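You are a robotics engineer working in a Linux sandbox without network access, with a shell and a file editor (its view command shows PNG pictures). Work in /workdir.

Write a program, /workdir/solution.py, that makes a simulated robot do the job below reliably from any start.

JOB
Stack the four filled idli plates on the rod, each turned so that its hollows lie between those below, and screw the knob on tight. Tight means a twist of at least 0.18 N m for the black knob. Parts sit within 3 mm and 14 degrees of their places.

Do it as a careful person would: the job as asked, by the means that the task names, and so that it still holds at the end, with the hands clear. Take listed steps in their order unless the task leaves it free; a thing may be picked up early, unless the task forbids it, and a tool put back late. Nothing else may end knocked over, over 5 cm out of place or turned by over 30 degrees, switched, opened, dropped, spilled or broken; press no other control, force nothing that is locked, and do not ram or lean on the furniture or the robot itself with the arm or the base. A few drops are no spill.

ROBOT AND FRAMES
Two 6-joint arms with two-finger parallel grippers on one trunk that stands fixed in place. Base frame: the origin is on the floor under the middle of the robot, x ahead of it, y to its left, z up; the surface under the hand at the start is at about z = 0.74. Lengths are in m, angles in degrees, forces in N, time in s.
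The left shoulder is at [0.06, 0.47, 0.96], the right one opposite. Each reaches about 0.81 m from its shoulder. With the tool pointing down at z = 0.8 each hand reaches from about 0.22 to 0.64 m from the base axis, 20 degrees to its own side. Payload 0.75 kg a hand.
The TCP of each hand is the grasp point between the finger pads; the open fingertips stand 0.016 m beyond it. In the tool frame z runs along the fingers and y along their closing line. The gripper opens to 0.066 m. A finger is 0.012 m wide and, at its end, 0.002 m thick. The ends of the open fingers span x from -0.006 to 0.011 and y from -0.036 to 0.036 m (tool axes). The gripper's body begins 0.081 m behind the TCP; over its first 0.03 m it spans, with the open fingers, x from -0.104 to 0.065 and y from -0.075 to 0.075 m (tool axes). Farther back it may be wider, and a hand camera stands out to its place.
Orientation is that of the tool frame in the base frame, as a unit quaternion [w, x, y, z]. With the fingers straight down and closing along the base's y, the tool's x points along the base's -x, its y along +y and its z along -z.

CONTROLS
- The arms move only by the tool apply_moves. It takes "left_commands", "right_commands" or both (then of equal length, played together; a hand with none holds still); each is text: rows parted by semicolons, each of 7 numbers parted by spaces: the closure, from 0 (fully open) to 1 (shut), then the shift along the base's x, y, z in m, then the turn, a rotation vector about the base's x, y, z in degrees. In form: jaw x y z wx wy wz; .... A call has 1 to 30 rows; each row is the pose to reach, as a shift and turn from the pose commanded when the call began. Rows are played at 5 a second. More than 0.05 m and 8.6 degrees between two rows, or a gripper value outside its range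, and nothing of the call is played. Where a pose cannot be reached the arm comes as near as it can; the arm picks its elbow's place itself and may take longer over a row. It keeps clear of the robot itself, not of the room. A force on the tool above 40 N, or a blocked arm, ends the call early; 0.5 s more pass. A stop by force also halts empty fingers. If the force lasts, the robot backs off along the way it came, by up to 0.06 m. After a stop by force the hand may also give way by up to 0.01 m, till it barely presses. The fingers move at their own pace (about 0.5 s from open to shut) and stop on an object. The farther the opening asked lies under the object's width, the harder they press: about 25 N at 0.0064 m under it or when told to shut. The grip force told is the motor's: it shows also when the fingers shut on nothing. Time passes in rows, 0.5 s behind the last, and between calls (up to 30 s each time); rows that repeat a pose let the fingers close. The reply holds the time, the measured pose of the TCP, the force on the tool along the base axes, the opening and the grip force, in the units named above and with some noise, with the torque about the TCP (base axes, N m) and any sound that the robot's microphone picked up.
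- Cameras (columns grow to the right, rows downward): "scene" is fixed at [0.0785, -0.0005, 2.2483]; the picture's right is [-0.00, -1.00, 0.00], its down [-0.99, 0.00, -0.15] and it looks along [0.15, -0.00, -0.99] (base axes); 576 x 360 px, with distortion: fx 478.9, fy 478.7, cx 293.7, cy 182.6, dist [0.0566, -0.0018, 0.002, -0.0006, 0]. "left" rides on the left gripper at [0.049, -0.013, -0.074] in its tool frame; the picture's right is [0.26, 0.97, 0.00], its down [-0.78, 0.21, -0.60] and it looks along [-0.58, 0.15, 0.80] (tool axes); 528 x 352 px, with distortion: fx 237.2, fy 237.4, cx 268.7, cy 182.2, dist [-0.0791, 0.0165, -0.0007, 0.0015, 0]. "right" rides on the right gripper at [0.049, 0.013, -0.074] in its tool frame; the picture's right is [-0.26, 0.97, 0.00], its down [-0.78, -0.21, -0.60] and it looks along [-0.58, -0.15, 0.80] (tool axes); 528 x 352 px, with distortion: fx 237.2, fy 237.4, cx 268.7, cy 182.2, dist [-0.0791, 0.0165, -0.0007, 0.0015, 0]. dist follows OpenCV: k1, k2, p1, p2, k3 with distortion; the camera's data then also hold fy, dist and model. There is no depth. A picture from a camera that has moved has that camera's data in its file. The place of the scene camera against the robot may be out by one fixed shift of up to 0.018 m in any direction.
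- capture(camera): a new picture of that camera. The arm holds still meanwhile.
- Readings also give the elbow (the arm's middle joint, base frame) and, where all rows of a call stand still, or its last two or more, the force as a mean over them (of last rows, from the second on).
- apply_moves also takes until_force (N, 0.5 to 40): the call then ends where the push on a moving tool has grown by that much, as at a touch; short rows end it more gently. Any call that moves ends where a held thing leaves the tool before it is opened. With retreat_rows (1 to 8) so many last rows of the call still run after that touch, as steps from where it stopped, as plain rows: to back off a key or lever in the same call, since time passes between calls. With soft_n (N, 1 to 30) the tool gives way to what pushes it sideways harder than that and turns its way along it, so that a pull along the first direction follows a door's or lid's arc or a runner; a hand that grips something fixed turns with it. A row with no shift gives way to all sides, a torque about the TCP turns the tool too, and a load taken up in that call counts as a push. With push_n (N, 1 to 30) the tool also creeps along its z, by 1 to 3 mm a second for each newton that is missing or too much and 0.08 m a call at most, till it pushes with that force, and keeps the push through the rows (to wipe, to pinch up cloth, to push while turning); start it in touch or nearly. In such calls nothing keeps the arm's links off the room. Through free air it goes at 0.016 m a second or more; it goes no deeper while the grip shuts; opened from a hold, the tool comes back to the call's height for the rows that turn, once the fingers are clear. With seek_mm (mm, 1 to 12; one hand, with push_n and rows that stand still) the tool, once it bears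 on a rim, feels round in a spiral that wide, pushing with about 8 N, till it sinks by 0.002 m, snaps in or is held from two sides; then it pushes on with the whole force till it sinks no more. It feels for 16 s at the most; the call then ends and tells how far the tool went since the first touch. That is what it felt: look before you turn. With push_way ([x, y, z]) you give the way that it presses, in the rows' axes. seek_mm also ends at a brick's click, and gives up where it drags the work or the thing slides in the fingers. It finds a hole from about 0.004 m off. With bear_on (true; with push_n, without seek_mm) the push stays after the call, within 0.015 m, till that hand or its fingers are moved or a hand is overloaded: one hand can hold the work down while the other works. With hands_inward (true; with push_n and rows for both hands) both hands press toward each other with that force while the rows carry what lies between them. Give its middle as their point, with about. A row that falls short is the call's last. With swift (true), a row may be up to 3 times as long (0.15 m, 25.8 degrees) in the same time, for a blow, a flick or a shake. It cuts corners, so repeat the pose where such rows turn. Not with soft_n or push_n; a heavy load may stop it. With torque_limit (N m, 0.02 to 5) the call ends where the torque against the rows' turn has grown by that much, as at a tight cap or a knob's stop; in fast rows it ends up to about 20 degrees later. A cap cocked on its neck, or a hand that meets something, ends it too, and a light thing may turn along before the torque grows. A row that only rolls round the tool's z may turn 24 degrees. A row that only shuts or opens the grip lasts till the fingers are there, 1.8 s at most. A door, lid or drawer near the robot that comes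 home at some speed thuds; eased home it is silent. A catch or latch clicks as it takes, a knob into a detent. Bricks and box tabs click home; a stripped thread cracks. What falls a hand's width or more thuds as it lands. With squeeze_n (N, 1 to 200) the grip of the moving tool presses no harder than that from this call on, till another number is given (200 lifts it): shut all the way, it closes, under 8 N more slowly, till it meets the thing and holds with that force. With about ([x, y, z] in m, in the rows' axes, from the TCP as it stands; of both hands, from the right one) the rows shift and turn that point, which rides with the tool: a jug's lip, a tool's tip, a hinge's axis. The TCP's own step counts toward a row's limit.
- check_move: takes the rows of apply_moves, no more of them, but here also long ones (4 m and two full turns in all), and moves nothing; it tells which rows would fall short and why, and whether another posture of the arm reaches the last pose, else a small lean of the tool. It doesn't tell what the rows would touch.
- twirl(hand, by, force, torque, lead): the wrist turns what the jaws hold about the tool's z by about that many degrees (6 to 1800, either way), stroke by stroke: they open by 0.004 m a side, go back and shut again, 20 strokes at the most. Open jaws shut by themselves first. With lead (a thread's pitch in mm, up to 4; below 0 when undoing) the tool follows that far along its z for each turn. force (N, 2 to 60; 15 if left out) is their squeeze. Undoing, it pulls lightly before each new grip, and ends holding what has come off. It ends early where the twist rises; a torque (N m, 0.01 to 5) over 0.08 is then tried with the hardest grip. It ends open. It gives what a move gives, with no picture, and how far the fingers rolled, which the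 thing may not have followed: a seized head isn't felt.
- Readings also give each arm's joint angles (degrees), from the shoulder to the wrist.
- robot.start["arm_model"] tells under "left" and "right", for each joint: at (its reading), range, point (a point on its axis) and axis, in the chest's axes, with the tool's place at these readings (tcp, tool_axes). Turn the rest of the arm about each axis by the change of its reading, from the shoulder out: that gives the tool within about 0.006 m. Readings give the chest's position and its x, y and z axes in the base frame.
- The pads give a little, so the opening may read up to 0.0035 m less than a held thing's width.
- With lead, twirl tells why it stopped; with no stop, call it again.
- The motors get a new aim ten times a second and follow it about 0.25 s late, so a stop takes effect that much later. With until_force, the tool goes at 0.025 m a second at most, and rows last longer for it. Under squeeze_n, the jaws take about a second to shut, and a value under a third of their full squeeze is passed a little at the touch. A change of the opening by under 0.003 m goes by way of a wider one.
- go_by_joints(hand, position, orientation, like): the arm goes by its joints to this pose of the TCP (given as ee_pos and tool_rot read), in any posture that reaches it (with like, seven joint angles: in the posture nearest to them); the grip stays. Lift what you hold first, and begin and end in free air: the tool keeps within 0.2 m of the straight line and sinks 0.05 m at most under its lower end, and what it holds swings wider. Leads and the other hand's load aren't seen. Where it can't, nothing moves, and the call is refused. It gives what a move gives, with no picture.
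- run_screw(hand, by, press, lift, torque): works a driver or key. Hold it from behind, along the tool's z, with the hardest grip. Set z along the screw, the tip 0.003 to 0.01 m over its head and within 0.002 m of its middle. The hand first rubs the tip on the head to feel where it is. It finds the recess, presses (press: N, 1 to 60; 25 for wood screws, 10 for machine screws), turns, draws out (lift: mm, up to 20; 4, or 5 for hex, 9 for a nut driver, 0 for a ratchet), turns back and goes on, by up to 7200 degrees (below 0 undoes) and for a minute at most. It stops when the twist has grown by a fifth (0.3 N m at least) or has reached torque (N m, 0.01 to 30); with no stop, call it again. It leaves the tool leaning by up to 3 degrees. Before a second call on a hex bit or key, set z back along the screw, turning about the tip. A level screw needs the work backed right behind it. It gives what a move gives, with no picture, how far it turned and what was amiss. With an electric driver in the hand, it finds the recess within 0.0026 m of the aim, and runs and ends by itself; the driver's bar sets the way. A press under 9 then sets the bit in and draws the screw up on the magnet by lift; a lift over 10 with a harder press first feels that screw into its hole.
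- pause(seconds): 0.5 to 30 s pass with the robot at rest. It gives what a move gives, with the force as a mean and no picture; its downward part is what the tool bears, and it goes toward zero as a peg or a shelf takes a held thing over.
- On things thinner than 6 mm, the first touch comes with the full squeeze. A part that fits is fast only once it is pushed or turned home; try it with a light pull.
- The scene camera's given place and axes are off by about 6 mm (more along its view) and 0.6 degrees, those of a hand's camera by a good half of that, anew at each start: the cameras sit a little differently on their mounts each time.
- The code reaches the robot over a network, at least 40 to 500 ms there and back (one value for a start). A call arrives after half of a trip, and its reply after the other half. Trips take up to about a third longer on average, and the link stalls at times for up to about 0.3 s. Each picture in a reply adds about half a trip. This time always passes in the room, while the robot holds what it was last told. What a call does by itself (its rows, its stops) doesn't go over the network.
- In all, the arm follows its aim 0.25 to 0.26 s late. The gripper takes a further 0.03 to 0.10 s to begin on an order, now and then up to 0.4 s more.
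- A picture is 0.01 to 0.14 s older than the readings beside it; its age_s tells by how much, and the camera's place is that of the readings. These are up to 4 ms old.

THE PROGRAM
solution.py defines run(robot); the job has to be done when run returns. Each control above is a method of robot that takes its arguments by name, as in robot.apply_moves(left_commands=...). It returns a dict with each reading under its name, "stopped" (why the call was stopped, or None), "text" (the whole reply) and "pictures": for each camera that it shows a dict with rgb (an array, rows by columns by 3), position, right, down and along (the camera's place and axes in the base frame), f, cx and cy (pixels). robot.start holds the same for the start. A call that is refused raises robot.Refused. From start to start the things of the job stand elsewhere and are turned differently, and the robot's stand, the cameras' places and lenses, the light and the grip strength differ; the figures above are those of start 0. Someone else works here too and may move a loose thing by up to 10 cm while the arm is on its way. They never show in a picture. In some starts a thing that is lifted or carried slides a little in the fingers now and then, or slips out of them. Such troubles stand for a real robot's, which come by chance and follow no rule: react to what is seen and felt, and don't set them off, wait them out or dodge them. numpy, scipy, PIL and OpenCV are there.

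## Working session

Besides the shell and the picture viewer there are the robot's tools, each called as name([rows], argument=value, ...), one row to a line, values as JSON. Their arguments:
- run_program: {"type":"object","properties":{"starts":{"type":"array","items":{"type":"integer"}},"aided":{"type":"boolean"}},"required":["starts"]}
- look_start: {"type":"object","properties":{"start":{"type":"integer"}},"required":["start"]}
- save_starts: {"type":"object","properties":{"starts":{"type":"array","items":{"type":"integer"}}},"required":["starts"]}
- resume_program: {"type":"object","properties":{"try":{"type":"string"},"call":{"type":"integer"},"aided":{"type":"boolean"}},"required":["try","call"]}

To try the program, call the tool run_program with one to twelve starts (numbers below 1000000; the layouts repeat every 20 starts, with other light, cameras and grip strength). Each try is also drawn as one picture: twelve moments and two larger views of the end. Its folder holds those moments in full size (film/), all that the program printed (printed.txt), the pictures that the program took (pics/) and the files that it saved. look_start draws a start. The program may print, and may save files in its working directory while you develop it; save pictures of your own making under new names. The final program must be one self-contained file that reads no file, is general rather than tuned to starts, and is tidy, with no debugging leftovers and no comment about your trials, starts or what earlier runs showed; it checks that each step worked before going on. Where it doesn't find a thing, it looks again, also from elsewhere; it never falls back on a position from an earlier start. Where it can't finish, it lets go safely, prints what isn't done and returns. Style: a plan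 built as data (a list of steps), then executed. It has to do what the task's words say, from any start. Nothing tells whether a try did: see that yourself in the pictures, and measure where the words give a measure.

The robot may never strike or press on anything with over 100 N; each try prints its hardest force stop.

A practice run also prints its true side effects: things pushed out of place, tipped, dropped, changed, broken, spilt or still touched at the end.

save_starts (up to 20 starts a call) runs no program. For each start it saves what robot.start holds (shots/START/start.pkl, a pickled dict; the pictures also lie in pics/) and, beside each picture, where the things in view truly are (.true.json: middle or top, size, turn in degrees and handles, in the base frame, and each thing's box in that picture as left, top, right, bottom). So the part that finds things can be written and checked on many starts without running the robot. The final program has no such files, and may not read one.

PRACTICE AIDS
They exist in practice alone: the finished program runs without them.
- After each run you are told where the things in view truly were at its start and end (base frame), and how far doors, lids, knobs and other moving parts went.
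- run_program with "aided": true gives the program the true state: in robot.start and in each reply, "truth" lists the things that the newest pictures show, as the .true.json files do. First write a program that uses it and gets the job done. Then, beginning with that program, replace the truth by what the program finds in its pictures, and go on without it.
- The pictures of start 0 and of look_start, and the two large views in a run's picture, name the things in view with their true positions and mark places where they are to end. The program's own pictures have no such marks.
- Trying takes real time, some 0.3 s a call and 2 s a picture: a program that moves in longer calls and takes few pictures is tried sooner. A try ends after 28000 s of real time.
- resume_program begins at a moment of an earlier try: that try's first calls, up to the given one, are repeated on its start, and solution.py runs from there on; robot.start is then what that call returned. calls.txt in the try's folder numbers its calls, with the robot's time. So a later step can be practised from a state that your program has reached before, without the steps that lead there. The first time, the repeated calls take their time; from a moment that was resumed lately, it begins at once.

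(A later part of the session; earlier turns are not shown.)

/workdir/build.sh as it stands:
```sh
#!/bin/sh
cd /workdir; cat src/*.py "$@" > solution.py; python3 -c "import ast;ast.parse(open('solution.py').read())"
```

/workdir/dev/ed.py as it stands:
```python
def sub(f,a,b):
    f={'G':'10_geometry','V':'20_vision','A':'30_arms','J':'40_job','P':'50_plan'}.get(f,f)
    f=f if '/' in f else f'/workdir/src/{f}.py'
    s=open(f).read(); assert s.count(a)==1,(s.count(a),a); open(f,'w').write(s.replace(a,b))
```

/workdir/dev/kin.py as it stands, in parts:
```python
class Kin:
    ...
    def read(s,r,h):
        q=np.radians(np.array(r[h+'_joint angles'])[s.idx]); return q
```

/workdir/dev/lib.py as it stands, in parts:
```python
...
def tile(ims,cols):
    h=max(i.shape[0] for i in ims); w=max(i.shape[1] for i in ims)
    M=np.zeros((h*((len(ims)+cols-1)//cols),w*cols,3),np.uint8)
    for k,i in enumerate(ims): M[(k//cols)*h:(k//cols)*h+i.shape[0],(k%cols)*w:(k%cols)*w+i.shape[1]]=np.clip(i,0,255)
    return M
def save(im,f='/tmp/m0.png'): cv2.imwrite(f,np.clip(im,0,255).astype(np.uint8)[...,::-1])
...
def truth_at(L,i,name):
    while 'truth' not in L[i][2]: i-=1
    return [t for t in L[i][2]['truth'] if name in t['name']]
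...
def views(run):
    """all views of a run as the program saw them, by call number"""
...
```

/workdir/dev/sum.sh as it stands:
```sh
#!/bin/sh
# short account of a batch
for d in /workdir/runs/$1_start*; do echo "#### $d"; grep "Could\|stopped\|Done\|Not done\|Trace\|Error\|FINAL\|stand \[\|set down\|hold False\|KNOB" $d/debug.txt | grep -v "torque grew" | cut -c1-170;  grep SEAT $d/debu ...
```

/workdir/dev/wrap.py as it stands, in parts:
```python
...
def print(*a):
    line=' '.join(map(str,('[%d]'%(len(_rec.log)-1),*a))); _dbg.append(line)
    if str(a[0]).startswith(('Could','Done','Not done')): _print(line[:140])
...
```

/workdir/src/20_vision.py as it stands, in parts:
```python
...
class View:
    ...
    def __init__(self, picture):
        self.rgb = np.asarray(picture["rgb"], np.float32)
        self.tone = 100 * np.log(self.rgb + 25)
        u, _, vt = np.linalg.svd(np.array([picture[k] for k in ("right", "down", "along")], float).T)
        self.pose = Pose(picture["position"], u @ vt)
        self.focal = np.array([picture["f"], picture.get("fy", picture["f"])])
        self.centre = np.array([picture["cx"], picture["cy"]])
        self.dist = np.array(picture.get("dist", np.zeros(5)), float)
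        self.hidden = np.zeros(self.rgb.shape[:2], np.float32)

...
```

```bash
cd /workdir; sed -n 1,380p src/40*
```

```text
# ---------------------------------------------------------------- the job

TABLE_MIDDLE, TABLE_HALF = np.array([0.44, 0.0, TABLE_Z]), (0.26, 0.66)
TRAY_RIM_Z, PLATFORM_FRONT, PLATFORM_Z = 0.753, 0.18, 0.83
# The point of the pads that goes on the axis of what they grip, and their lowest corner.
PAD, PAD_CORNER = np.array([0.003, 0.0, 0.006]), np.array([0.011, 0.0, 0.016])
# The least lean at which the rod misses the hand as a plate goes down, by its place in the stack.
LEAST_TILT = (52, 38, 22, 22)
APPROACH, HOVER = 0.09, 0.045
PLATE_BALLS = np.c_[np.vstack([circle(0.066, 12, -0.004 * UP)[0], 0 * UP]), np.full(13, 0.016)]
KNOB_BALLS = np.array([[0, 0, 0.012, 0.012], [0, 0, 0.02, 0.016]])
KNOB_WIDTH, STROKE, STROKE_SINK = 0.030, 288, 0.0015
# The wrist's twist at rest that counts as tight: the 0.18 N m asked, its own friction and a margin.
TIGHT = 0.33


def straddling(azimuth, tilt, corner):
    """The tool's pose round the upright axis of a frame, its lowest corner at this height."""
    rotation = leaning(azimuth, tilt)
    return Pose(UP * (corner + (rotation @ (PAD - PAD_CORNER))[2]) - rotation @ PAD, rotation)


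def backed_off(arm, hold, distance):
    """A hold drawn back along the camera's line of sight, and a little up."""
    return hold.shifted(distance * unit(unit(hold.at(arm.mount.p)) + 0.2 * UP))


def turned_like(pose, other, period):
    """The same pose, of a thing that repeats itself every period degrees, turned nearest to other."""
    offset = bearing((other.R.T @ pose.R)[:, 0])
    return Pose(pose.p, pose.R @ about_z(wrap(offset, period) - offset))


def plate_height(place):
    """How high the plate at this place in the stack (from 0) sits over the stand's foot."""
    return COLLAR_TOP + HUB_FOOT + place * PLATE_PITCH


def see_plate(view, guess, half=0.025):
    """The plate at the guess, or within half of it, or None."""
    pose, support = fit_plate(view, guess)
    found = [(pose, support + 0.1)]
    for rise in (0, -0.015, 0.015, -0.03, 0.03):
        if max(support for _, support in found) > 0.75:
            break
        found += [(pose, support) for pose, support in find_plates(view, guess.p + rise * UP, half, 5)
                  if apart(pose.p, guess.p) < half + 0.04 and abs(pose.p[2] - guess.p[2]) < 0.045]
    pose, support = max(found, key=lambda one: one[1] - apart(one[0].p, guess.p))
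    return turned_like(pose, guess, 90) if support > 0.6 else None


def see_knob(view, guess, half=0.0):
    """The upright knob at the guess, or within half of it, or None."""
    found = [fit_knob([view], Pose(guess.p, guess.R @ about_z(yaw))) for yaw in (0, 12, -12)]
    if max(support for _, support in found) < 0.75:
        found += find_knobs(view, guess.p, max(half, 0.025))
    pose, support = max(found, key=lambda one: one[1])
    return turned_like(pose, guess, 360 / KNOB_SIDES) if support > 0.55 else None


def knob_gap(view, stand):
    """How far the knob on the rod stands above the top plate's hub, or None if it is not there."""
    guesses = [stand @ Pose(UP * (STACK_TOP + gap), about_z(yaw)) for gap in (0, 0.007, 0.014) for yaw in (0, 18)]
    knob, support = max((fit_knob([view], guess, aside=0.0004, swell=0.5) for guess in guesses), key=lambda one: one[1])
    place = stand.inverse().at(knob.p)
    print("    gap", np.round((place - UP * STACK_TOP) * 1000, 1), round(support, 2))
    return place[2] - STACK_TOP if support > 0.48 and apart(place, 0) < 0.004 else None


def need(thing, complaint):
    if thing is None:
        raise Trouble(complaint)
    return thing


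class Load:
    """What a hand holds: where it sits in the hand, and where it came from."""

    def __init__(self, arm, home, balls):
        self.arm, self.home, self.balls = arm, home, balls
        self.grip = self.first_grip = arm.pose.inverse() @ home
        self.width, self.on_rod = arm.reading("opening"), False

    @property
    def pose(self):
        return self.arm.pose @ self.grip

    def tool_for(self, pose):
        return pose @ self.grip.inverse()

    def held(self):
        return self.arm.reading("opening") > 0.5 * self.width


class Job:
    def __init__(self, robot):
        self.rig = Rig(robot)
        self.arms = self.rig.arms
        self.stand, self.plates, self.knob = None, [], None
        self.stacked, self.knob_on, self.load = 0, False, None

    # ------------------------------------------------------------ keeping clear

    def obstacles(self):
        """What stands on the table, as upright cylinders (middle, radius, top)."""
        plates, found = [plate.p for plate in self.plates], []
        if self.stand is not None:
            foot = self.stand.p
            found += [(foot, BASE_R, TABLE_Z + 0.02), (foot, 0.01, TABLE_Z + ROD_TOP)]
            plates += [foot + UP * plate_height(self.stacked - 1)] * (self.stacked > 0)
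            found += [(foot, HEAD_R, TABLE_Z + ROD_TOP + KNOB_TOP)] * self.knob_on
        if self.knob is not None:
            found.append((self.knob.p, HEAD_R, self.knob.p[2] + KNOB_TOP))
        for middle in plates:
            found += [(middle, PLATE_R, middle[2]), (middle, HUB_R, middle[2] + HUB_TOP)]
        return found

    def clearance(self, arm, joints, besides=None, other_joints=None):
        """How far the arm and its load stay from everything but what stands at besides."""
        balls = arm.balls(joints)
        if self.load and self.load.arm is arm:
            carried = (arm.forward(joints) @ self.load.grip).at(self.load.balls[:, :3])
            balls = np.vstack([balls, np.c_[carried, self.load.balls[:, 3]]])
        points, radii = balls[:, :3], balls[:, 3]
        gaps = [points[:, 2] - TRAY_RIM_Z + 0.012 * (besides is not None),
                np.maximum(points[:, 0] - PLATFORM_FRONT, points[:, 2] - PLATFORM_Z)]
        gaps += [np.hypot(np.maximum(apart(points, middle) - radius, 0), np.maximum(points[:, 2] - top, 0))
                 for middle, radius, top in self.obstacles() if besides is None or apart(middle, besides) > 0.02]
        other = self.rig.other(arm)
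        theirs = other.balls(other.joints if other_joints is None else other_joints)
        if self.load and self.load.arm is other:
            theirs = np.vstack([theirs, np.c_[self.load.pose.at(self.load.balls[:, :3]), self.load.balls[:, 3]]])
        gaps.append((np.linalg.norm(points[:, None] - theirs[:, :3], axis=2) - theirs[:, 3]).min(1))
        return (np.min(gaps, 0) - radii).min()

    def travel(self, arm, goal):
        """Takes an empty hand to a pose by the first way that keeps clear."""
        start, end = arm.joints, arm.inverse(goal)
        if np.abs(end - start).max() < np.radians(3):
            return
        back = np.radians([0, -1, 0.3, 0, 0, 0])
        ways = [[start, start + a * back, end + b * back, end]
                for a, b in ((0, 0), (0, 12), (12, 0), (12, 12), (12, 30), (30, 12), (30, 30))]
        ways += [[start, start + a * back, arm.inverse(self.rest(arm)), end + a * back, end] for a in (0, 20)]
        wanted = min(0.03, self.clearance(arm, start) - 0.002, self.clearance(arm, end) - 0.002)
        rated = []
        for way in ways:
            path = np.vstack([arm.sweeping(a, b) for a, b in zip(way, way[1:])])
            rated.append((min(self.clearance(arm, joints) for joints in path), path))
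            if rated[-1][0] >= wanted:
                break
        gap, path = max(rated, key=lambda way: way[0])
        if gap < min(wanted, 0.008):
            raise Trouble(f"the {arm.name} arm has no clear way")
        arm.follow(path, FAST)

    def rest(self, arm):
        place = np.array([0.12, 0.25 * arm.side, 1.02])
        return Pose(place, leaning(arm.outward(place), 0))

    def park(self, *arms):
        for arm in arms:
            self.travel(arm, self.rest(arm))

    # ------------------------------------------------------------ finding things

    def calibrate(self):
        """Finds how each hand camera sits, from where it shows the open fingers."""
        for arm in self.arms:
            views = [View(self.rig.robot.start["pictures"][arm.name])]
            arm.grip(OPEN)
            for place in ([0.36, 0.3, 1.05], [0.4, 0.2, 1.05]):
                self.travel(arm, Pose(place * np.array([1, arm.side, 1]), leaning(-15 * arm.side, 25)))
                views.append(self.rig.capture(arm.name))
                for view in views:
                    view.pose = arm.mount
                shift, support = fit_fingers(views, arm.reading("opening"))
                if support > 0.5:
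                    break
            else:
                raise Trouble(f"the {arm.name} camera does not show its fingers")
            arm.mount = arm.mount.shifted(-shift)
            self.park(arm)

    def overviews(self):
        """Pictures of the table: from the scene camera, then from the hands."""
        self.park(*self.arms)
        view = self.rig.capture("scene")
        for arm in self.arms:
            for *middle, radius in arm.balls(arm.joints):
                view.hide(circle(radius, 8, middle)[0])
        yield view
        yield from self.hand_overviews()

    def hand_overviews(self):
        for x, y, azimuth in ((0.23, 0.26, -10), (0.3, 0.14, -35), (0.2, 0.46, 0), (0.38, 0.36, -10)):
            for arm in self.arms[::-1]:
                self.park(self.rig.other(arm))
                self.travel(arm, arm.aiming(np.array([x, y * arm.side, 1.1]), azimuth * arm.side, 0))
                yield arm.look()

    def see_stand(self, view, near, half):
        """The stand's pose, turned like its top plate if it has one, or None."""
        if not self.stacked:
            found = [pose for pose, support in find_stands(view, at_height(near, TABLE_Z), half) if support > 0.5]
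            return found[0] if found else None
        height = UP * plate_height(self.stacked - 1)
        plate = see_plate(view, Pose(at_height(near, TABLE_Z) + height, self.stand.R), half)
        return plate and plate @ Pose(-height)

    def survey(self):
        """Finds the stand and the plates that are not on it yet."""
        stand, plates = None, []
        for view in self.overviews():
            if stand is None:
                stand = self.see_stand(view, *((self.stand.p, 0.14) if self.stacked else (TABLE_MIDDLE, TABLE_HALF)))
            for plate, support in find_plates(view, at_height(TABLE_MIDDLE, TRAY_Z + HUB_FOOT), TABLE_HALF, 10):
                if support > 0.7 and all(apart(plate.p, other.p) > 0.06 for other in plates):
                    plates.append(Pose(at_height(plate.p, TRAY_Z + HUB_FOOT), about_z(plate.yaw)))
            loose = [plate for plate in plates if stand is None or apart(plate.p, stand.p) > 0.08]
            if stand is not None and len(loose) >= PLATES - self.stacked:
                self.stand, self.plates = Pose(at_height(stand.p, TABLE_Z), about_z(stand.yaw)), loose
                return
        raise Trouble("the stand was not found" if stand is None else "not all plates were found")

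    def nearest_arm(self, point):
        return min(self.arms, key=lambda arm: apart(point, arm.shoulder))

    def find_knob(self):
        """Finds the loose knob, and confirms it from close by."""
        self.knob = None
        for view in self.hand_overviews():
            for knob, support in find_knobs(view, at_height(view.pose.p + [0.12, 0, 0], TRAY_Z), (0.16, 0.26), 8)[:3]:
                if support > 0.55 and all(apart(knob.p, middle) > radius for middle, radius, _ in self.obstacles()):
                    arm = self.nearest_arm(knob.p)
                    self.park(self.rig.other(arm))
                    self.knob = see_knob(self.look_down_on(arm, knob.p), knob, 0.03)
                    if self.knob is not None:
                        return
        raise Trouble("the knob was not found")

    def look_down_on(self, arm, point):
        """A picture of what lies at a point, from above on the arm's side."""
        options = [arm.aiming(point + UP * height - 0.1 * heading(azimuth), azimuth, tilt)
                   for height in (0.22, 0.27) for tilt in (0, 12, 24)
                   for azimuth in arm.outward(point) + np.array([0, 30, -30])]
        clear = (pose for pose in options if arm.room(pose) > 0 and self.clearance(arm, arm.inverse(pose)) > 0.03)
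        self.travel(arm, need(next(clear, None), f"the {arm.name} hand cannot look there"))
        return arm.look()

    def look_at_stand(self):
        """A picture of the stand from above and aside, by the nearer hand."""
        arm = self.nearest_arm(self.stand.p)
        self.park(self.rig.other(arm))
        found = self.stations(arm, 0.2, 0.32, 18)
        azimuth = min(found, key=lambda a: abs(a - arm.outward(self.stand.p)), default=None)
        self.travel(arm, found[need(azimuth, "no hand can look at the stand")])
        return arm.look()

    def see_top(self, view):
        """Follows the stand by its top plate; returns its pose as this view has it."""
        stand = need(self.see_stand(view, self.stand.p, 0.11), "the top plate does not show")
        self.stand = Pose(at_height(stand.at(UP * plate_height(self.stacked - 1)), TABLE_Z), about_z(stand.yaw))
        return stand

    def stations(self, arm, distance, height, tilt, holding=()):
        """Poses from which the arm's camera faces the rod, by azimuth, clear of the other arm's poses."""
        other, found = self.rig.other(arm), {}
        for azimuth in arm.outward(self.stand.p) + np.arange(-60, 61, 10):
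            pose = arm.aiming(self.stand.p + UP * height - distance * heading(azimuth), azimuth, tilt)
            if arm.room(pose) > 0 and all(abs(wrap(azimuth - bearing(tool.axis))) > 65 for tool in holding) and all(
                    self.clearance(arm, arm.inverse(pose), other_joints=joints) > 0.03
                    for joints in [other.inverse(tool) for tool in holding] or [None]):
                found[azimuth] = pose
        return found

    def station_pair(self, arm, holding):
        """Two stations that see a hovering plate and the rod from well apart, or None."""
        found = self.stations(arm, 0.24, ROD_TOP + 0.16, 27, holding)
        pairs = [(a, b) for a, b in itertools.combinations(found, 2) if b - a > 45]
        if not pairs:
            return None
        pair = min(pairs, key=lambda p: abs(p[1] - p[0] - 75) + 0.2 * abs(np.mean(p) - arm.outward(self.stand.p)))
        return [found[azimuth] for azimuth in pair[::int(-arm.side)]]

    def side_station(self, arm, holding):
        """A station that sees the rod's tip at right angles to the other hand's camera, or None."""
        sight = bearing(self.stand.p - holding[0].at(self.rig.other(arm).mount.p))
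        for distance in (0.215, 0.24):
            found = self.stations(arm, distance, ROD_TOP + 0.1, 25, holding)
            skew, azimuth = min(((abs(abs(wrap(a - sight)) - 90), a) for a in found), default=(90, 0))
            if skew < 25:
                return found[azimuth]
        return None

    # ------------------------------------------------------------ the stand

    def awkwardness(self, places):
        """How far each place is from where one hand can screw upright and both can stack."""
        near, far = np.sort([apart(places, arm.shoulder) for arm in self.arms], axis=0)
        cost = np.maximum(near - 0.51, 0) + np.maximum(far - 0.63, 0)
        for plate in self.plates:
            cost = cost + 2 * np.maximum(0.18 - np.abs(places[..., 1] - plate.p[1]), 0)
        return cost

    def place_stand(self):
        """Draws the empty stand along the gap between the trays till both arms reach over it."""
        if self.stacked:
            return
        places = grid(self.stand.p, 0.26, 0.004).reshape(-1, 3)
        places = places[places[:, 0] > min(plate.p[0] for plate in self.plates) - 0.035]
        place = places[np.argmin(self.awkwardness(places) + 0.05 * apart(places, self.stand.p))]
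        if self.awkwardness(self.stand.p) < self.awkwardness(place) + 0.018:
            return
        arm, shift = self.nearest_arm(self.stand.p), place - self.stand.p
        stand = need(self.see_stand(self.look_at_stand(), self.stand.p, 0.06), "the stand is not where it was seen")
        self.stand, azimuth = Pose(at_height(stand.p, TABLE_Z)), arm.outward(stand.p)
        holds = [(straddling(azimuth, tilt, 0.145).shifted(0.004 * heading(azimuth)), azimuth, tilt)
                 for tilt in (35, 45, 55, 65) for azimuth in arm.outward(stand.p) + np.arange(-45, 46, 15)]
        hold, azimuth, _ = max(holds, key=lambda h: min(15, arm.room(
            stand @ h[0], (stand @ h[0]).shifted(shift + 0.02 * UP))) - 0.1 * h[2] - 0.02 * abs(h[1] - azimuth))
        self.travel(arm, (stand @ hold).shifted(0.02 * UP - 0.07 * heading(azimuth)))
        across, offsets, plain = sight_rod(arm.look(), stand, 0.12, 0.185, 0.025, 5)
        if plain < 0.25:
            raise Trouble("the rod is not in front of the fingers")
        tool = (stand @ hold).shifted(across * offsets.mean())
        arm.settle(tool.shifted(-0.04 * heading(azimuth)), 0.003)
        arm.settle(tool, 0.003)
        if not 0.0007 < arm.grip(SHUT) < 3 * ROD_R:
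            self.let_go(arm)
            raise Trouble("the fingers missed the rod")
        self.load = Load(arm, stand, np.array([[0, 0, 0.1, 0.0]]))
        start = arm.pose
        arm.settle(start.shifted(0.018 * UP), 0.004, SLOW)
        arm.settle(start.shifted(shift + 0.018 * UP), 0.004, STEADY / 2)
        print("  stand", start.p, arm.pose.p, arm.reading("wrist_force"), _true("rod"))
        arm.set_down()
        print("  stand", _true("rod"))
        self.stand = Pose(at_height(self.load.pose.p, TABLE_Z))
        self.let_go(arm)
        self.survey()
        if apart(self.stand.p, place) > 0.04:
            raise Trouble("the stand did not end up where it was put")

    # ------------------------------------------------------------ taking and letting go

    def plan_carry(self, arm, thing, corner, azimuths, tilts, swings, heights, watch):
        """Picks how to hold a thing and how far to swing it round on its way over the rod.

        heights are those over the stand's foot at which it hovers and ends. Returns the hold,
        the swing and the stations that watch finds for the other arm.
        """
        options = []
        for azimuth, tilt, swing in itertools.product(azimuths, tilts, swings):
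            aside = [abs(wrap(azimuth - arm.outward(thing.p))), abs(wrap(azimuth + swing - arm.outward(self.stand.p)))]
            if max(aside) > 75:
                continue
            hold = straddling(azimuth, tilt, corner)
            poses = [thing.unturned() @ backed_off(arm, hold, APPROACH), thing.unturned() @ hold,
                     hold.shifted(at_height(thing.p, TABLE_Z + heights[0]))]
            poses += [Pose(self.stand.p + UP * height, about_z(swing)) @ hold for height in heights]
            room = arm.room(*poses)
            if room > 0:
                options.append((min(room, 18) - 0.04 * sum(aside) - 0.3 * tilt, hold, swing, poses))
        for _, hold, swing, poses in sorted(options, key=lambda option: -option[0]):
            legs = [arm.straight(a, b) for a, b in zip(poses, poses[1:])]
            path = np.vstack(legs)
            if arm.room(*map(arm.forward, path)) < 0 or np.abs(np.diff(path, axis=0)).max() > np.radians(30):
                continue
            if min(self.clearance(arm, joints, thing.p) for joints in np.vstack(legs[:2])) < 0.008:
                continue
            stations = watch(self.rig.other(arm), poses[3:])
            if stations:
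                return hold, swing, stations
        raise Trouble(f"the {arm.name} arm finds no way to carry it to the rod")

    def take(self, arm, thing, hold, see, width, balls):
        """Comes down on a thing, looking again at each stage, and grips it."""
        self.travel(arm, thing.unturned() @ backed_off(arm, hold, APPROACH))
```

```bash
cd /workdir; sed -n 381,760p src/40*
```

```text
        for distance in (0.04, 0.012, 0, 0, 0, 0):
            seen = need(see(arm.look(), thing), "it is not where it was seen")
            if apart(seen.p, thing.p) > 0.03:
                raise Trouble("it has been moved")
            thing = seen
            goal = thing.unturned() @ backed_off(arm, hold, distance)
            if distance == 0 and np.linalg.norm(goal.p - arm.pose.p) < 0.0015:
                break
            arm.settle(goal, 0.003 if distance else 0.001, 2 * SLOW)
        if abs(arm.grip(SHUT) - width) > 0.004:
            self.let_go(arm)
            raise Trouble("the fingers did not close on it")
        self.load = Load(arm, see(arm.look(), thing) or thing, balls)

    def carry(self, swing, height, see):
        """Lifts the load level, checks the hold and brings it over the rod."""
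        load, arm = self.load, self.load.arm
        arm.move(arm.pose.shifted(0.04 * UP), 2 * SLOW)
        self.check_hold(see, 0.006)
        for place, turned in ((load.home.p, 0), (self.stand.p, swing)):
            arm.settle(load.tool_for(Pose(at_height(place, TABLE_Z + height), about_z(turned) @ load.home.R)), 0.006)
            self.check_hold(see, 0.011)

    def check_hold(self, see, most):
        """Follows a small slide of the load in the fingers, and objects to a large one."""
        load = self.load
        if not load.held():
            raise Trouble("it slipped out of the fingers")
        seen = see(load.arm.look(), load.pose)
        if seen is not None:
            load.grip = load.arm.pose.inverse() @ seen
        slide = load.grip.inverse().at(PAD) - load.first_grip.inverse().at(PAD)
        print("  hold", seen is not None, np.round(slide * 1000, 1), np.round(np.degrees(load.first_grip.twist_to(load.grip)[3:]), 1), load.arm.reading("opening"))
        if np.linalg.norm(slide) > most:
            raise Trouble("it has slid too far in the fingers")

    def let_go(self, arm):
        """Opens the fingers and draws them back."""
        self.load = None
        arm.grip(AJAR)
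        tool = arm.pose
        arm.move(tool.shifted(0.012 * UP - 0.015 * tool.axis), SLOW)
        arm.closure = OPEN
        arm.move(tool.shifted(0.012 * UP - 0.07 * tool.axis))

    def put_back(self):
        """Draws the load off the rod and sets it down where it was taken."""
        load, arm = self.load, self.load.arm
        if load.on_rod:
            rise = TABLE_Z + ROD_TOP + HOVER - load.pose.p[2]
            arm.move(arm.pose.shifted(max(rise, 0.02) * load.pose.axis), 1.5 * SLOW)
            load.on_rod = False
        above = max(load.pose.p[2] - load.home.p[2], 0.03)
        for height in (above, 0.015):
            arm.settle(load.tool_for(load.home.shifted(height * UP)), 0.004)
        arm.set_down()

    def clear_hands(self):
        """Empties the hands without dropping anything, and parks them."""
        load = self.load
        if load:
            if load.held() and apart(load.home.p, self.stand.p) > 0.03:
                self.put_back()
            elif load.on_rod and load.balls is PLATE_BALLS and apart(load.home.p, self.stand.p) > 0.03:
                self.stacked += 1
        for arm in self.arms:
            if arm.closure != OPEN or self.clearance(arm, arm.joints) < 0.015:
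                self.let_go(arm)
        self.park(*self.arms)

    def recover(self):
        self.clear_hands()
        if self.stand is not None:
            self.survey()

    # ------------------------------------------------------------ the plates

    def stack_plate(self, place):
        """Gets a plate onto the rod and checks that it sits there, turned half a hollow from the one below."""
        view = self.thread_plate(place) if self.stacked == place else self.look_at_stand()
        for _ in range(3):
            top = self.see_top(view) @ Pose(UP * plate_height(place))
            error = stagger_error(view, top) if place else 0
            print("SEAT", np.round(top.p, 4), error, [(c, y) for c, y, t in _true("plate")])
            if abs(error) < 8:
                return
            self.turn_plate(top, -error)
            view = self.look_at_stand()
        raise Trouble("the plate's hollows do not lie between those below")

    def thread_plate(self, place):
        """Takes the nearest plate and lowers it down the rod; returns a picture of the outcome."""
        self.place_stand()
        index = min(range(len(self.plates)), key=lambda i: apart(self.plates[i].p, self.stand.p)
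                    + (self.plates[i].p[1] < self.stand.p[1]))
        arm = self.nearest_arm(self.plates[index].p)
        observer = self.rig.other(arm)
        self.park(observer)
        view = self.look_down_on(arm, self.plates[index].p)
        plate = self.plates[index] = need(see_plate(view, self.plates[index], 0.11), "the plate was not found")
        swings = np.arange(-120, 121, 15)
        if place:
            swings = wrap(self.stand.yaw + STAGGER - plate.yaw, 90) + np.array([-90, 0, 90])
        hover = ROD_TOP + HUB_FOOT + HOVER
        hold, swing, stations = self.plan_plate(arm, plate, place, swings, hover, self.station_pair)
        self.take(arm, plate, hold, see_plate, 2 * HUB_R, PLATE_BALLS)
        del self.plates[index]
        self.carry(swing, hover, see_plate)
        stand, seen = self.find_rod(observer, stations)
        seat = Pose(stand.at(UP * plate_height(place)), stand.R @ about_z(STAGGER))
        seat = turned_like(seat, seen, 90) if place else Pose(seat.p, seat.unturned().R @ about_z(seen.yaw))
        self.lower_plate(observer, seen, seat, ROD_TOP + HUB_FOOT - plate_height(place))
        self.stand = Pose(at_height(self.load.pose.p, TABLE_Z), about_z(self.load.pose.yaw))
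        self.stacked += 1
        self.let_go(arm)
        return observer.look()

    def plan_plate(self, arm, plate, place, swings, hover, watch):
        azimuths, tilts = arm.outward(plate.p) + np.arange(-70, 71, 10), LEAST_TILT[place] + np.array([0, 8, 16])
        return self.plan_carry(arm, plate, 0.003, azimuths, tilts, swings, (hover, plate_height(place)), watch)

    def turn_plate(self, top, by):
        """Lifts the top plate a little and turns it on the rod."""
        arm, place = self.nearest_arm(top.p), self.stacked - 1
        self.park(self.rig.other(arm))
        top = need(see_plate(self.look_down_on(arm, top.p), top, 0.05), "the top plate does not show")
        hold, _, _ = self.plan_plate(arm, top, place, [by], plate_height(place), lambda *_: True)
        self.take(arm, top, hold, see_plate, 2 * HUB_R, PLATE_BALLS)
        for lift, turned in ((0.005, 0), (0.005, by), (0, by)):
            arm.settle(self.load.tool_for(self.load.home @ Pose(lift * UP, about_z(turned))), 0.002, SLOW)
        self.let_go(arm)

    def find_rod(self, observer, stations):
        """Sights the rod under the held plate from two sides.

        Returns the stand's pose and the plate's as the observer sees them from where it stays.
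        """
        middle = plate_height(self.stacked - 1) if self.stacked else BASE_TOP
        low, high = plate_height(self.stacked) - HUB_FOOT + 0.004, ROD_TOP - 0.002
        rows, values, yaws = [], [], []
        for station in stations:
            self.travel(observer, station)
            view = observer.look()
            plate = need(see_plate(view, self.load.pose, 0.06), "the held plate does not show")
            view.hide(plate.at(PLATE_HULL))
            stand = need(self.see_stand(view, self.stand.p, 0.12), "the stand does not show under the plate")
            across, offsets, plain = sight_rod(view, stand, low, high, 0.004 if self.stacked else 0.01,
                                               1.5 if self.stacked else 4)
            print("ROD", np.round(offsets * 1000, 1), round(plain, 2))
            if plain < 0.2:
                raise Trouble("the rod does not show under the plate")
            if apart(stand.at(UP * ROD_TOP), plate.p) > 0.06:
                raise Trouble("the stand has been moved")
            stand, eye, across = plate.inverse() @ stand, plate.inverse().at(view.pose.p), across @ plate.R
            sight = unit(stand.at(UP * middle) - eye)
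            for height, way, offset, doubt in ((low, across, offsets[0], 0.0002), (high, across, offsets[1], 0.0002),
                                               (middle, np.cross(sight, across), 0, 0.001),
                                               (middle, sight, 0, 0.002 if self.stacked else 0.008)):
                rows.append(np.r_[way, (height - ROD_TOP) * way] / doubt)
                values.append((stand.at(UP * height) @ way + offset) / doubt)
            doubt = 0.006 if self.stacked else 0.03
            rows += list(np.eye(6)[3:] / doubt)
            values += list(stand.axis / doubt)
            yaws.append(stand.yaw)
            print("  local", np.round(stand.at(UP * ROD_TOP) * 1000, 1), np.round(np.degrees(stand.axis[:2]), 1), round(stand.yaw % 90, 1))
        tip, axis = np.linalg.lstsq(np.array(rows), np.array(values), rcond=None)[0].reshape(2, 3)
        print("  fused", np.round(tip * 1000, 1), np.round(np.degrees(axis[:2]), 1))
        yaw = yaws[1] + wrap(yaws[0] - yaws[1], 90) / 2
        return plate @ Pose(tip - ROD_TOP * unit(axis), turn(tipping(UP, axis)) @ about_z(yaw)), plate

    def lower_plate(self, observer, seen, seat, entry):
        """Steers the held plate over the rod's tip, entry above its seat, and down the rod."""
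        load, arm = self.load, self.load.arm

        def steer(height, free):
            before = load.pose
            goal = load.tool_for(before.moved(seen.twist_to(Pose(seat.at(UP * height), seat.R))))
            if free:
                arm.settle(goal, 0.0007, 2 * SLOW)
            else:
                arm.move(goal, 1.5 * SLOW)
            now = need(see_plate(observer.look(), seen.moved(before.twist_to(load.pose))), "the held plate is lost")
            print("  steer %.1f" % (height * 1000), np.round(seat.inverse().at(now.p) * 1000, 1), np.round(np.degrees(seat.twist_to(now)[3:]), 1), arm.reading("wrist_force"))
            return now, seat.inverse() @ now

        doubt = 0.005 if self.stacked else 0.012
        seen, local = steer(entry + 0.028, True)
        for _ in range(6):
            seen, local = steer(entry + doubt, True)
            if apart(local.at(-HUB_FOOT * UP), 0) < 0.001 and local.tilt < 1.2 and abs(local.yaw) < 3:
                break
        else:
            raise Trouble("the plate does not come to rest over the rod")
        load.on_rod, stalls = True, 0
        for _ in range(30):
            height = local.p[2]
            step = 0.012 if height > entry - 0.012 else np.clip(height - 0.004, 0.006, 0.026)
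            seen, local = steer(height - step, False)
            stalls = stalls + 1 if height - local.p[2] < 0.001 else 0
            if abs(local.p[2]) < (doubt if stalls else 0.001 * bool(self.stacked)):
                return
            if stalls > 2 or local.p[2] < -doubt:
                break
        raise Trouble("the plate does not go down the rod")

    # ------------------------------------------------------------ the knob

    def set_knob(self):
        """Sets the knob on the rod's end."""
        if self.knob is None:
            view = self.look_at_stand()
            self.knob_on = knob_gap(view, self.see_top(view)) is not None
            if self.knob_on:
                return
            self.find_knob()
        arm = self.nearest_arm(self.knob.p)
        observer = self.rig.other(arm)
        self.park(observer)
        view = self.look_down_on(arm, self.knob.p)
        knob, self.knob = see_knob(view, self.knob, 0.11), None
        self.knob = need(knob, "the knob is not where it was seen")
        flats = arm.outward(knob.p) + wrap(knob.yaw - arm.outward(knob.p), 36) + 36 * np.arange(-2, 3)
        hover = ROD_TOP + 0.03
        hold, swing, station = self.plan_carry(arm, knob, 0.014, flats, (25, 33, 41), np.arange(-120, 121, 15),
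                                               (hover, ROD_TOP - 0.01), self.side_station)
        self.take(arm, knob, hold, see_knob, KNOB_WIDTH, KNOB_BALLS)
        self.knob = None
        self.carry(swing, hover, see_knob)
        self.travel(observer, station)
        self.lower_knob(observer)
        self.knob_on = True
        self.let_go(arm)
        view = observer.look()
        gap = need(knob_gap(view, self.see_top(view)), "the knob does not show on the rod")
        print("KNOB", round(gap * 1000, 1), _true("knob"))

    def lower_knob(self, observer):
        """Steers the held knob onto the rod, by what both hand cameras see of it over the top plate."""
        load, arm = self.load, self.load.arm
        height = UP * plate_height(PLATES - 1)

        def measure():
            views = [arm.look(), observer.look()]
            plates = [need(see_plate(view, self.stand.shifted(height), 0.12), "the top plate does not show")
                      for view in views]
            views[1].pose = plates[0] @ turned_like(plates[1], plates[0], 90).inverse() @ views[1].pose
            arm.hide_fingers(views[1])
            knob, support = fit_knob(views, load.pose, 0.003, 0.05)
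            if support < 0.35 or not load.held():
                raise Trouble("the knob does not show in the fingers")
            load.grip = arm.pose.inverse() @ knob
            self.stand = Pose(at_height(plates[0].p, TABLE_Z), about_z(plates[0].yaw))
            return Pose(plates[0].at(-height), plates[0].R), knob, views

        def steer(level, free):
            tip = stand @ Pose(offset + UP * level)
            goal = load.tool_for(Pose(tip.p, tip.unturned().R @ about_z(load.pose.yaw)))
            arm.settle(goal, 0.0008, 2 * SLOW) if free else arm.move(goal, SLOW)
            now, knob, _ = measure()
            local = (now @ Pose(offset)).inverse() @ knob
            print("  knob %.1f" % (level * 1000), np.round(local.p * 1000, 1), round(local.tilt, 1), arm.reading("wrist_force"))
            return now, local

        stand, _, views = measure()
        sights = [sight_rod(view, stand, ROD_TOP - 0.013, ROD_TOP - 0.002, 0.0012, 0) for view in views]
        offset = np.linalg.solve([across @ stand.R for across, _, _ in sights] + [UP],
                                 [offsets.mean() for _, offsets, _ in sights] + [ROD_TOP])
        print("  tip", np.round(offset * 1000, 1), [round(plain, 2) for _, _, plain in sights])
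        stand, local = steer(0.012, True)
        load.on_rod = True
        for _ in range(4):
            for _ in range(6):
                stand, local = steer(0.003, True)
                if apart(local.p, 0) < 0.001 and local.tilt < 1.5:
                    break
            stalls = 0
            while stalls < 3:
                level = local.p[2]
                stand, local = steer(level - (0.002 if stalls else 0.006), False)
                stalls += level - local.p[2] < 0.001
                if local.p[2] < -0.005 and (stalls or local.p[2] < -0.007):
                    return
            arm.move(arm.pose.shifted(0.008 * UP), SLOW)
            stand = measure()[0]
        raise Trouble("the knob does not go onto the rod")

    def reach_over_knob(self, arm):
        """Brings the open fingers round the knob's head, the wrist's roll axis along the rod.

        Returns how far the knob stands above its seat.
        """
        azimuth = arm.outward(self.stand.p)
        self.travel(arm, Pose(self.stand.at(UP * (ROD_TOP + 0.085)), leaning(azimuth, 0)))
        arm.anchor()
        for above in (0.04, 0.014, 0.004, 0.004, 0.004, 0.004):
            view = arm.look()
            stand = self.see_top(view)
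            gap = need(knob_gap(view, stand), "the knob does not show on the rod")
            goal = Pose(stand.at(UP * (STACK_TOP + gap + 0.026 + above)), stand.unturned().R @ leaning(azimuth, 0))
            error = arm.pose.twist_to(goal)
            print("  over", np.round(error[:3] * 1000, 1), np.round(np.degrees(error[3:]), 1), round(gap * 1000, 1), _true("knob"))
            if apart(goal.p, arm.pose.p) < 0.0013 and abs(goal.p[2] - arm.pose.p[2]) < 0.003:
                break
            arm.settle(goal, 0.002 if above > 0.01 else 0.001, 2 * SLOW)
        # Coming from above, the arm follows the knob down without pulling at it.
        arm.move(goal.shifted(-0.004 * stand.axis), SLOW)
        return gap

    def grip_knob(self, arm):
        if abs(arm.grip(SHUT) - KNOB_WIDTH) > 0.004:
            raise Trouble("the fingers did not close on the knob")

    def screw_knob(self):
        """Runs the knob down its thread till it is felt and seen to be seated, then tightens it."""
        arm = self.nearest_arm(self.stand.p)
        self.park(self.rig.other(arm))
        resists = False
        for _ in range(7):
            if self.reach_over_knob(arm) < 0.002 and resists:
                if self.tighten(arm):
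                    return
                resists = False
            else:
                resists = self.spin(arm)
        raise Trouble("the knob does not get tight")

    def spin(self, arm):
        """Gives the knob a few long strokes; returns whether it resisted."""
        for stroke in range(5):
            arm.grip(AJAR)
            arm.roll(-STROKE if stroke else -STROKE / 2, 22)
            self.grip_knob(arm)
            stopped = arm.roll(STROKE, 14, STROKE_SINK, torque_limit=0.1)
            print("  stroke", arm.reading("opening"), arm.reading("moment"), arm.reading("wrist_force"), arm.pose.p, _true("knob"), _true("rod"))
            if stopped:
                break
        self.let_go(arm)
        return bool(stopped)

    def tighten(self, arm):
        """Turns the seated knob on slowly, pressing so that the stand stays; returns whether it got tight."""
        self.grip_knob(arm)
        for push in np.repeat([10, 14, 18, 22], [5, 3, 3, 3]).tolist():
            arm.wait(5, push_n=push)
            stopped = arm.roll(7, 1, push_n=push)
            arm.wait(4)
            twist = -np.dot(arm.reading("moment"), arm.pose.axis)
            print("  tighten", push, round(twist, 2), arm.reading("opening"), arm.reading("wrist_force"), arm.reading("joint angles")[6], arm.pose.p, _true("knob"), _true("rod"))
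            if stopped or twist > TIGHT:
                break
        arm.roll(-1.5, 0.5)
        arm.wait(12, push_n=1)
        print("  eased", arm.reading("wrist_force"), arm.pose.p)
        self.let_go(arm)
        return not stopped and twist > TIGHT

    def inspect(self):
        """Takes a last look at the stand, and parks the hands."""
        view = self.look_at_stand()
        stand = self.see_top(view)
        gap = need(knob_gap(view, stand), "the knob does not show on the rod")
        error = stagger_error(view, stand @ Pose(UP * plate_height(PLATES - 1)))
        print("FINAL", round(gap * 1000, 1), error)
        self.park(*self.arms)
        if abs(error) > 12:
            raise Trouble("the top plate has turned")
```

```bash
cd /workdir; cat dev/lib.py; cat /tmp/t11.py; ls /tmp/*.py dev; cat dev/resume.py
```

```text
import glob,json,pickle,sys,os,time
for f in sorted(glob.glob('/workdir/src/*.py')): exec(compile(open(f).read(),f,'exec'))
np.set_printoptions(precision=2,suppress=True,linewidth=200)
def load(f):
    r=pickle.load(open(f,'rb')); return View(list(r['pictures'].values())[0]),r
def draw(view,curves,scale=2,box=None,cols=None,gamma=1.0):
    im=cv2.resize(np.clip(255*(view.rgb/255)**gamma,0,255).astype(np.uint8),None,fx=scale,fy=scale,interpolation=cv2.INTER_CUBIC)
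    for i,uv in enumerate(curves):
        for p in np.reshape(uv,(-1,2)):
            if np.all(np.abs(p)<2000): cv2.circle(im,(int(((p[0]+.5)*scale-.5)*16),int(((p[1]+.5)*scale-.5)*16)),10,(255,0,0) if cols is None else cols[i],-1,cv2.LINE_AA,4)
    if box is not None: im=crop(im,[b*scale for b in box])
    return im
def crop(im,b):
    b=[int(round(x)) for x in b]; P=1500
    return np.pad(im,((P,P),(P,P),(0,0)))[b[1]+P:b[3]+P,b[0]+P:b[2]+P].copy()
def around(v,p,r): c=np.round(v.project(p)); return [c[0]-r,c[1]-r,c[0]+r,c[1]+r]
def tile(ims,cols):
    h=max(i.shape[0] for i in ims); w=max(i.shape[1] for i in ims)
    M=np.zeros((h*((len(ims)+cols-1)//cols),w*cols,3),np.uint8)
    for k,i in enumerate(ims): M[(k//cols)*h:(k//cols)*h+i.shape[0],(k%cols)*w:(k%cols)*w+i.shape[1]]=np.clip(i,0,255)
    return M
def save(im,f='/tmp/m0.png'): cv2.imwrite(f,np.clip(im,0,255).astype(np.uint8)[...,::-1])
def things(st): return json.load(open(f'/workdir/shots/{st}/pics/000_scene.true.json'))['things']
def start(st): return pickle.load(open(f'/workdir/shots/{st}/start.pkl','rb'))
def mm(p): return np.round(np.asarray(p)*1000,1)
def read_log(run):
    f=glob.glob(f'/workdir/runs/{run}*/log.pkl')[0]; L=pickle.load(open(f,'rb'))
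    for n,kw,r in L:
        for v in (r.get('pictures') or {}).values(): v['rgb']=cv2.imdecode(v['rgb'],cv2.IMREAD_COLOR)
    return L
class EndOfLog(BaseException): pass
class Replay:
    class Refused(Exception): pass
    def __init__(s,L,upto=None): s.L=L; s.start=L[0][2]; s.i=0; s.upto=upto or len(L)-1
    def __getattr__(s,name):
        def f(**kw):
            s.i+=1
            if s.i>s.upto or s.L[s.i][0]!=name: raise EndOfLog(f'call {s.i}: wanted {name}')
            return s.L[s.i][2]
        return f
def truth_at(L,i,name):
    while 'truth' not in L[i][2]: i-=1
    return [t for t in L[i][2]['truth'] if name in t['name']]
def view_at(L,i):
    """the View of call i as the program saw it"""
    if not hasattr(view_at,'c') or view_at.c[0] is not L:
        g=Rig(Replay(L))
        for a in g.arms:
            vs=[View(L[0][2]['pictures'][a.name])]+[View(r['pictures'][a.name]) for n,kw,r in L if n=='capture' and kw['camera']==a.name][:1]
            for v in vs: v.pose=a.given_mount
            a.mount=a.given_mount.shifted(-fit_fingers(vs,0.066)[0])
        view_at.c=(L,g)
    g=view_at.c[1]; cam=L[i][1]['camera']
    if cam=='scene': return View(L[i][2]['pictures'][cam])
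    j=i
    while 'left_ee_pos' not in L[j][2]: j-=1
    g.readings=L[j][2]; g.robot.i=i-1
    return g.arms[cam=='right'].look()
def shots(L): return [(i,kw['camera']) for i,(n,kw,r) in enumerate(L) if n=='capture']
def job_from(run,state,L=None):
    g=dict(globals()); src=open('/workdir/dev/wrap.py').read()
    exec(src[:src.index('_run=run')],globals()); globals()['_job_init']=Job.__init__
    d=glob.glob(f'/workdir/runs/{run}*')[0]
    st=pickle.load(open(d+'/states.pkl','rb'))[state][1]
    job=Job.__new__(Job); _restore(job,Replay(L) if L else None,st); return job
def views(run):
    """all views of a run as the program saw them, by call number"""
    L=read_log(run); S=pickle.load(open(glob.glob(f'/workdir/runs/{run}*')[0]+'/states.pkl','rb'))
    job=job_from(run,'end',L); out={}; job.rig.readings=list(S.values())[0][1]['readings']
    for i,(n,kw,r) in enumerate(L):
        if 'left_ee_pos' in r: job.rig.readings=r
        if n=='capture':
            job.rig.robot.i=i-1; c=kw['camera']
            out[i]=View(r['pictures'][c]) if c=='scene' else job.arms[c=='right'].look()
            out[i].tool=job.arms[c=="right"].pose; out[i].camera=c; out[i].readings=job.rig.readings
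    return L,out,job
exec(open('/workdir/dev/lib.py').read())
def cases():
    for name,i,c,pic,p,R,h,t in pickle.load(open('/tmp/stands.pkl','rb')):
        v=View(pic); v.pose=Pose(p,R); v.hidden=h.astype(np.float32); yield name,i,c,v,t
if __name__=='__main__':
  res={}
  for w in (1.0,0.3,0.12):
    row=[]
    for name,i,c,v,t in cases():
        m=v.tone.mean(2,keepdims=True); v.tone=(v.tone-m)*(1 if w==1 else 2)+w*m
        f=find_stands(v,t,0.06); row.append((f[0][1] if f and apart(f[0][0].p,t)<0.045 else 0, max([s for p,s in f if apart(p.p,t)>0.045],default=0)))
        res.setdefault((name,i,c),[]).append(round(row[-1][0],2))
    row=np.array(row); print(w,np.percentile(row[:,0],[0,5,10,25,50]).round(2),'false',np.percentile(row[:,1],[90,100]).round(2))
  for k,r in res.items():
    if min(r)<0.6: print(k,np.array(r))
/tmp/a.py
/tmp/t.py
/tmp/t1.py
/tmp/t10.py
/tmp/t11.py
/tmp/t2.py
/tmp/t3.py
/tmp/t4.py
/tmp/t5.py
/tmp/t6.py
/tmp/t7.py
/tmp/t8.py
/tmp/t9.py

dev:
aid.py
all.py
base.py
dbg.py
e1.py
e2.py
e3.py
e4.py
e5.py
ed.py
finger.pkl
fit1.py
fitfinger.py
jl.py
kin.py
lib.py
mont.py
recam.py
resume.py
rig2.py
sum.sh
vis.py
vis0.py
wrap.py
x1.py
"""usage: resume.py RUN STATE_NAME [FIRST_STEP] [extra files] : builds a solution.py that starts from that state"""
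import sys,glob,pickle,base64,os
d=glob.glob(f'/workdir/runs/{sys.argv[1]}*')[0]
S=pickle.load(open(d+'/states.pkl','rb'))
n,st=S[sys.argv[2]]
first=sys.argv[3] if len(sys.argv)>3 else sys.argv[2]
os.system('/workdir/build.sh '+' '.join(sys.argv[4:])+' dev/wrap.py')
open('/workdir/solution.py','a').write(f'\n_STATE={base64.b64encode(pickle.dumps(st))!r}\n_FROM={first!r}\n')
print(os.path.basename(d),'call',n,'(plus offset if that run was resumed)')
```

```bash
cd /workdir; ./dev/sum.sh 020 | head -120; ls runs | tail -30
```

```text
#### /workdir/runs/020_start11
[18] Could not bring the stand within reach: the rod is not in front of the fingers.
[33]   stand [ 0.4948 -0.0505  0.8947] [ 0.3461 -0.0388  0.9144] [-3.8, -4.7, -0.8] [([0.338, -0.046, 0.852], -169.0, 1)]
[35]   set down [ 0.346  -0.0409  0.8986] [0.8, 0.6, 2.1]
[35]   stand [([0.338, -0.049, 0.836], -169.0, 1)]
[365] KNOB 7.3 [([0.332, -0.05, 0.938], 176.0, 0)]
[493] FINAL 0.6 -1.5
[494] Done: the plates are stacked and the knob is tight.
 0 0.0 0.0 0.0
#### /workdir/runs/020_start12
[29]   stand [0.5346 0.0305 0.9013] [0.3795 0.0871 0.9189] [-3.0, 4.0, 0.1] [([0.375, 0.088, 0.852], -107.0, 0)]
[31]   set down [0.3788 0.0884 0.9038] [0.2, -1.5, 2.3]
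[31]   stand [([0.374, 0.09, 0.837], -107.0, 1)]
[347]   hold False [-0.2 -1.1  0.8] [-2.8 -0.1 -3.3] 0.0302
[392] KNOB 7.1 [([0.37, 0.092, 0.938], 77.0, 0)]
[519] FINAL -0.0 0.0
[520] Done: the plates are stacked and the knob is tight.
 0 -3.0 1.5 -1.5
#### /workdir/runs/020_start13
[28]   stand [0.4806 0.1672 0.8993] [0.2957 0.1472 0.9176] [-2.3, 2.1, 0.5] [([0.294, 0.135, 0.854], -84.0, 1)]
[30]   set down [0.2947 0.1489 0.9056] [0.2, -0.5, 2.9]
[30]   stand [([0.293, 0.137, 0.842], -84.0, 1)]
[381] KNOB 7.6 [([0.287, 0.125, 0.938], 45.0, 0)]
[501] FINAL -0.3 0.0
[502] Done: the plates are stacked and the knob is tight.
 0 1.5 0.0 0.0
#### /workdir/runs/020_start14
[29]   stand [ 0.4786 -0.0742  0.8909] [ 0.3805 -0.0654  0.9168] [-1.8, -5.7, 5.4] [([0.377, -0.054, 0.835], -64.0, 0)]
[31]   set down [ 0.3791 -0.0657  0.9168] [2.2, 0.0, 4.7]
[31]   stand [([0.376, -0.054, 0.835], -64.0, 0)]
[40] Could not stack plate 1: it has been moved.
[46] Could not stack plate 1: it has been moved.
[52] Could not stack plate 1: it has been moved.
[58] Could not stack plate 1: it has been moved.
[64] Could not stack plate 1: it has been moved.
[70] Could not stack plate 1: it has been moved.
[76] Could not stack plate 1: it has been moved.
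[82] Could not stack plate 1: it has been moved.
[83] Not done: stack plate 1; stack plate 2; stack plate 3; stack plate 4; set the knob on the rod; screw the knob tight; look the work over.

#### /workdir/runs/020_start15
[29]   stand [0.4169 0.0292 0.8957] [0.3682 0.066  0.9157] [-6.3, 6.3, -2.3] [([0.368, 0.058, 0.856], -95.0, 1)]
[31]   set down [0.3675 0.0665 0.9012] [0.7, -0.7, 3.1]
[31]   stand [([0.367, 0.059, 0.842], -95.0, 1)]
[349] KNOB 7.1 [([0.363, 0.058, 0.938], 44.0, 0)]
[463] FINAL -0.5 -3.0
[464] Done: the plates are stacked and the knob is tight.
 0 -1.5 0.0 -1.5
#### /workdir/runs/020_start16
[26]   stand [0.4454 0.0895 0.8902] [0.3598 0.0622 0.9083] [6.3, -10.4, -5.7] [([0.355, 0.061, 0.852], -98.0, 2)]
[28]   set down [0.3599 0.0639 0.8945] [1.1, -2.6, 2.7]
[28]   stand [([0.356, 0.062, 0.839], -98.0, 2)]
[372] KNOB 7.0 [([0.354, 0.056, 0.938], -174.0, 0)]
[498] FINAL 0.0 0.0
[499] Done: the plates are stacked and the knob is tight.
 0 1.5 0.0 0.0
#### /workdir/runs/020_start17
[18] Could not bring the stand within reach: the rod is not in front of the fingers.
[24] Could not bring the stand within reach: the rod is not in front of the fingers.
[28] Could not bring the stand within reach: the stand is not where it was seen.
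[34] Could not bring the stand within reach: the rod is not in front of the fingers.
[38] Could not bring the stand within reach: the stand is not where it was seen.
[42] Could not bring the stand within reach: the stand is not where it was seen.
[48] Could not bring the stand within reach: the rod is not in front of the fingers.
[52] Could not bring the stand within reach: the stand is not where it was seen.
[53] Not done: bring the stand within reach; stack plate 1; stack plate 2; stack plate 3; stack plate 4; set the knob on the rod; screw the knob tight; look the work over

#### /workdir/runs/020_start3
[32]   stand [0.4988 0.0597 0.9046] [0.406  0.0523 0.9197] [-5.9, 5.2, -7.1] [([0.406, 0.062, 0.849], -92.0, 1)]
[34]   set down [0.4069 0.0529 0.9049] [-0.4, -0.3, 6.0]
[34]   stand [([0.407, 0.063, 0.835], -92.0, 0)]
[62] Could not stack plate 1: the held plate does not show.
[69]   set down [0.446 0.295 0.775] [-8.6, 0.8, 5.3]
[442] KNOB 7.0 [([0.404, 0.059, 0.938], 144.0, 0)]
[580] FINAL -0.1 1.5
[581] Done: the plates are stacked and the knob is tight.
 0 0.0 0.0 0.0
007_start14
008_start14
009_start4
010_start4
011_start0
011_start4
011_start9
012_start4
013_start4
014_start4
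015_start4
016_start4
017_start4
018_start0
018_start1
018_start2
019_start10
019_start3
019_start5
019_start6
019_start7
019_start8
020_start11
020_start12
020_start13
020_start14
020_start15
020_start16
020_start17
020_start3
```

```bash
cd /workdir; cat > /tmp/e1.py <<'EOF'
exec(open('/workdir/dev/ed.py').read())
sub('V' if False else 'V','''        self.tone = 100 * np.log(self.rgb + 25)
''','''        self.tone = 100 * np.log(self.rgb + 25)
        # Mostly colour and little brightness: tells steel from the table whatever glare lies on it.
        self.tint = 2 * self.tone - 1.88 * self.tone.mean(2, keepdims=True)
''') if False else None
EOF
grep -n "class View" src/*.py; grep -n "def fit_base" src/*.py; grep -n "def ring_score" src/*.py; grep -n "def find_edges" src/*.py
```

```text
src/20_vision.py:4:class View:
src/20_vision.py:193:def fit_base(view, pose, slack=0.008):
src/20_vision.py:120:def ring_score(view, centre, half, radius, step):
src/20_vision.py:64:def find_edges(view, pixels, normals, reach, inside):
```

```bash
cd /workdir; cat > /tmp/t12.py <<'EOF'
exec(open('/workdir/dev/lib.py').read())
ims=[]
for run in ('020_start17','020_start11'):
    L,V,job=views(run)
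    for i in V:
        if i<36 and V[i].camera!='scene' and i>12:
            t=truth_at(L,i,'rod')
            print(run,i,V[i].camera,t[0]['centre'] if t else None)
            ims.append(cv2.putText(V[i].rgb.astype(np.uint8).copy(),f'{run[-2:]}:{i}',(5,20),0,0.7,(255,0,0),2))
save(tile(ims[:12],3))
EOF
python3 /tmp/t12.py
```

```text
020_start17 13 right [0.489, 0.025, 0.835]
020_start17 16 left [0.489, 0.025, 0.835]
020_start17 18 left [0.489, 0.025, 0.835]
020_start17 22 left [0.489, 0.025, 0.835]
020_start17 24 left [0.489, 0.025, 0.835]
020_start17 28 left [0.489, 0.025, 0.835]
020_start17 32 left [0.489, 0.025, 0.835]
020_start17 34 left [0.489, 0.025, 0.835]
020_start11 13 right [0.419, -0.005, 0.835]
020_start11 16 left [0.419, -0.005, 0.835]
020_start11 18 left [0.49, -0.059, 0.835]
020_start11 22 right [0.49, -0.059, 0.835]
020_start11 24 right [0.49, -0.059, 0.835]
```

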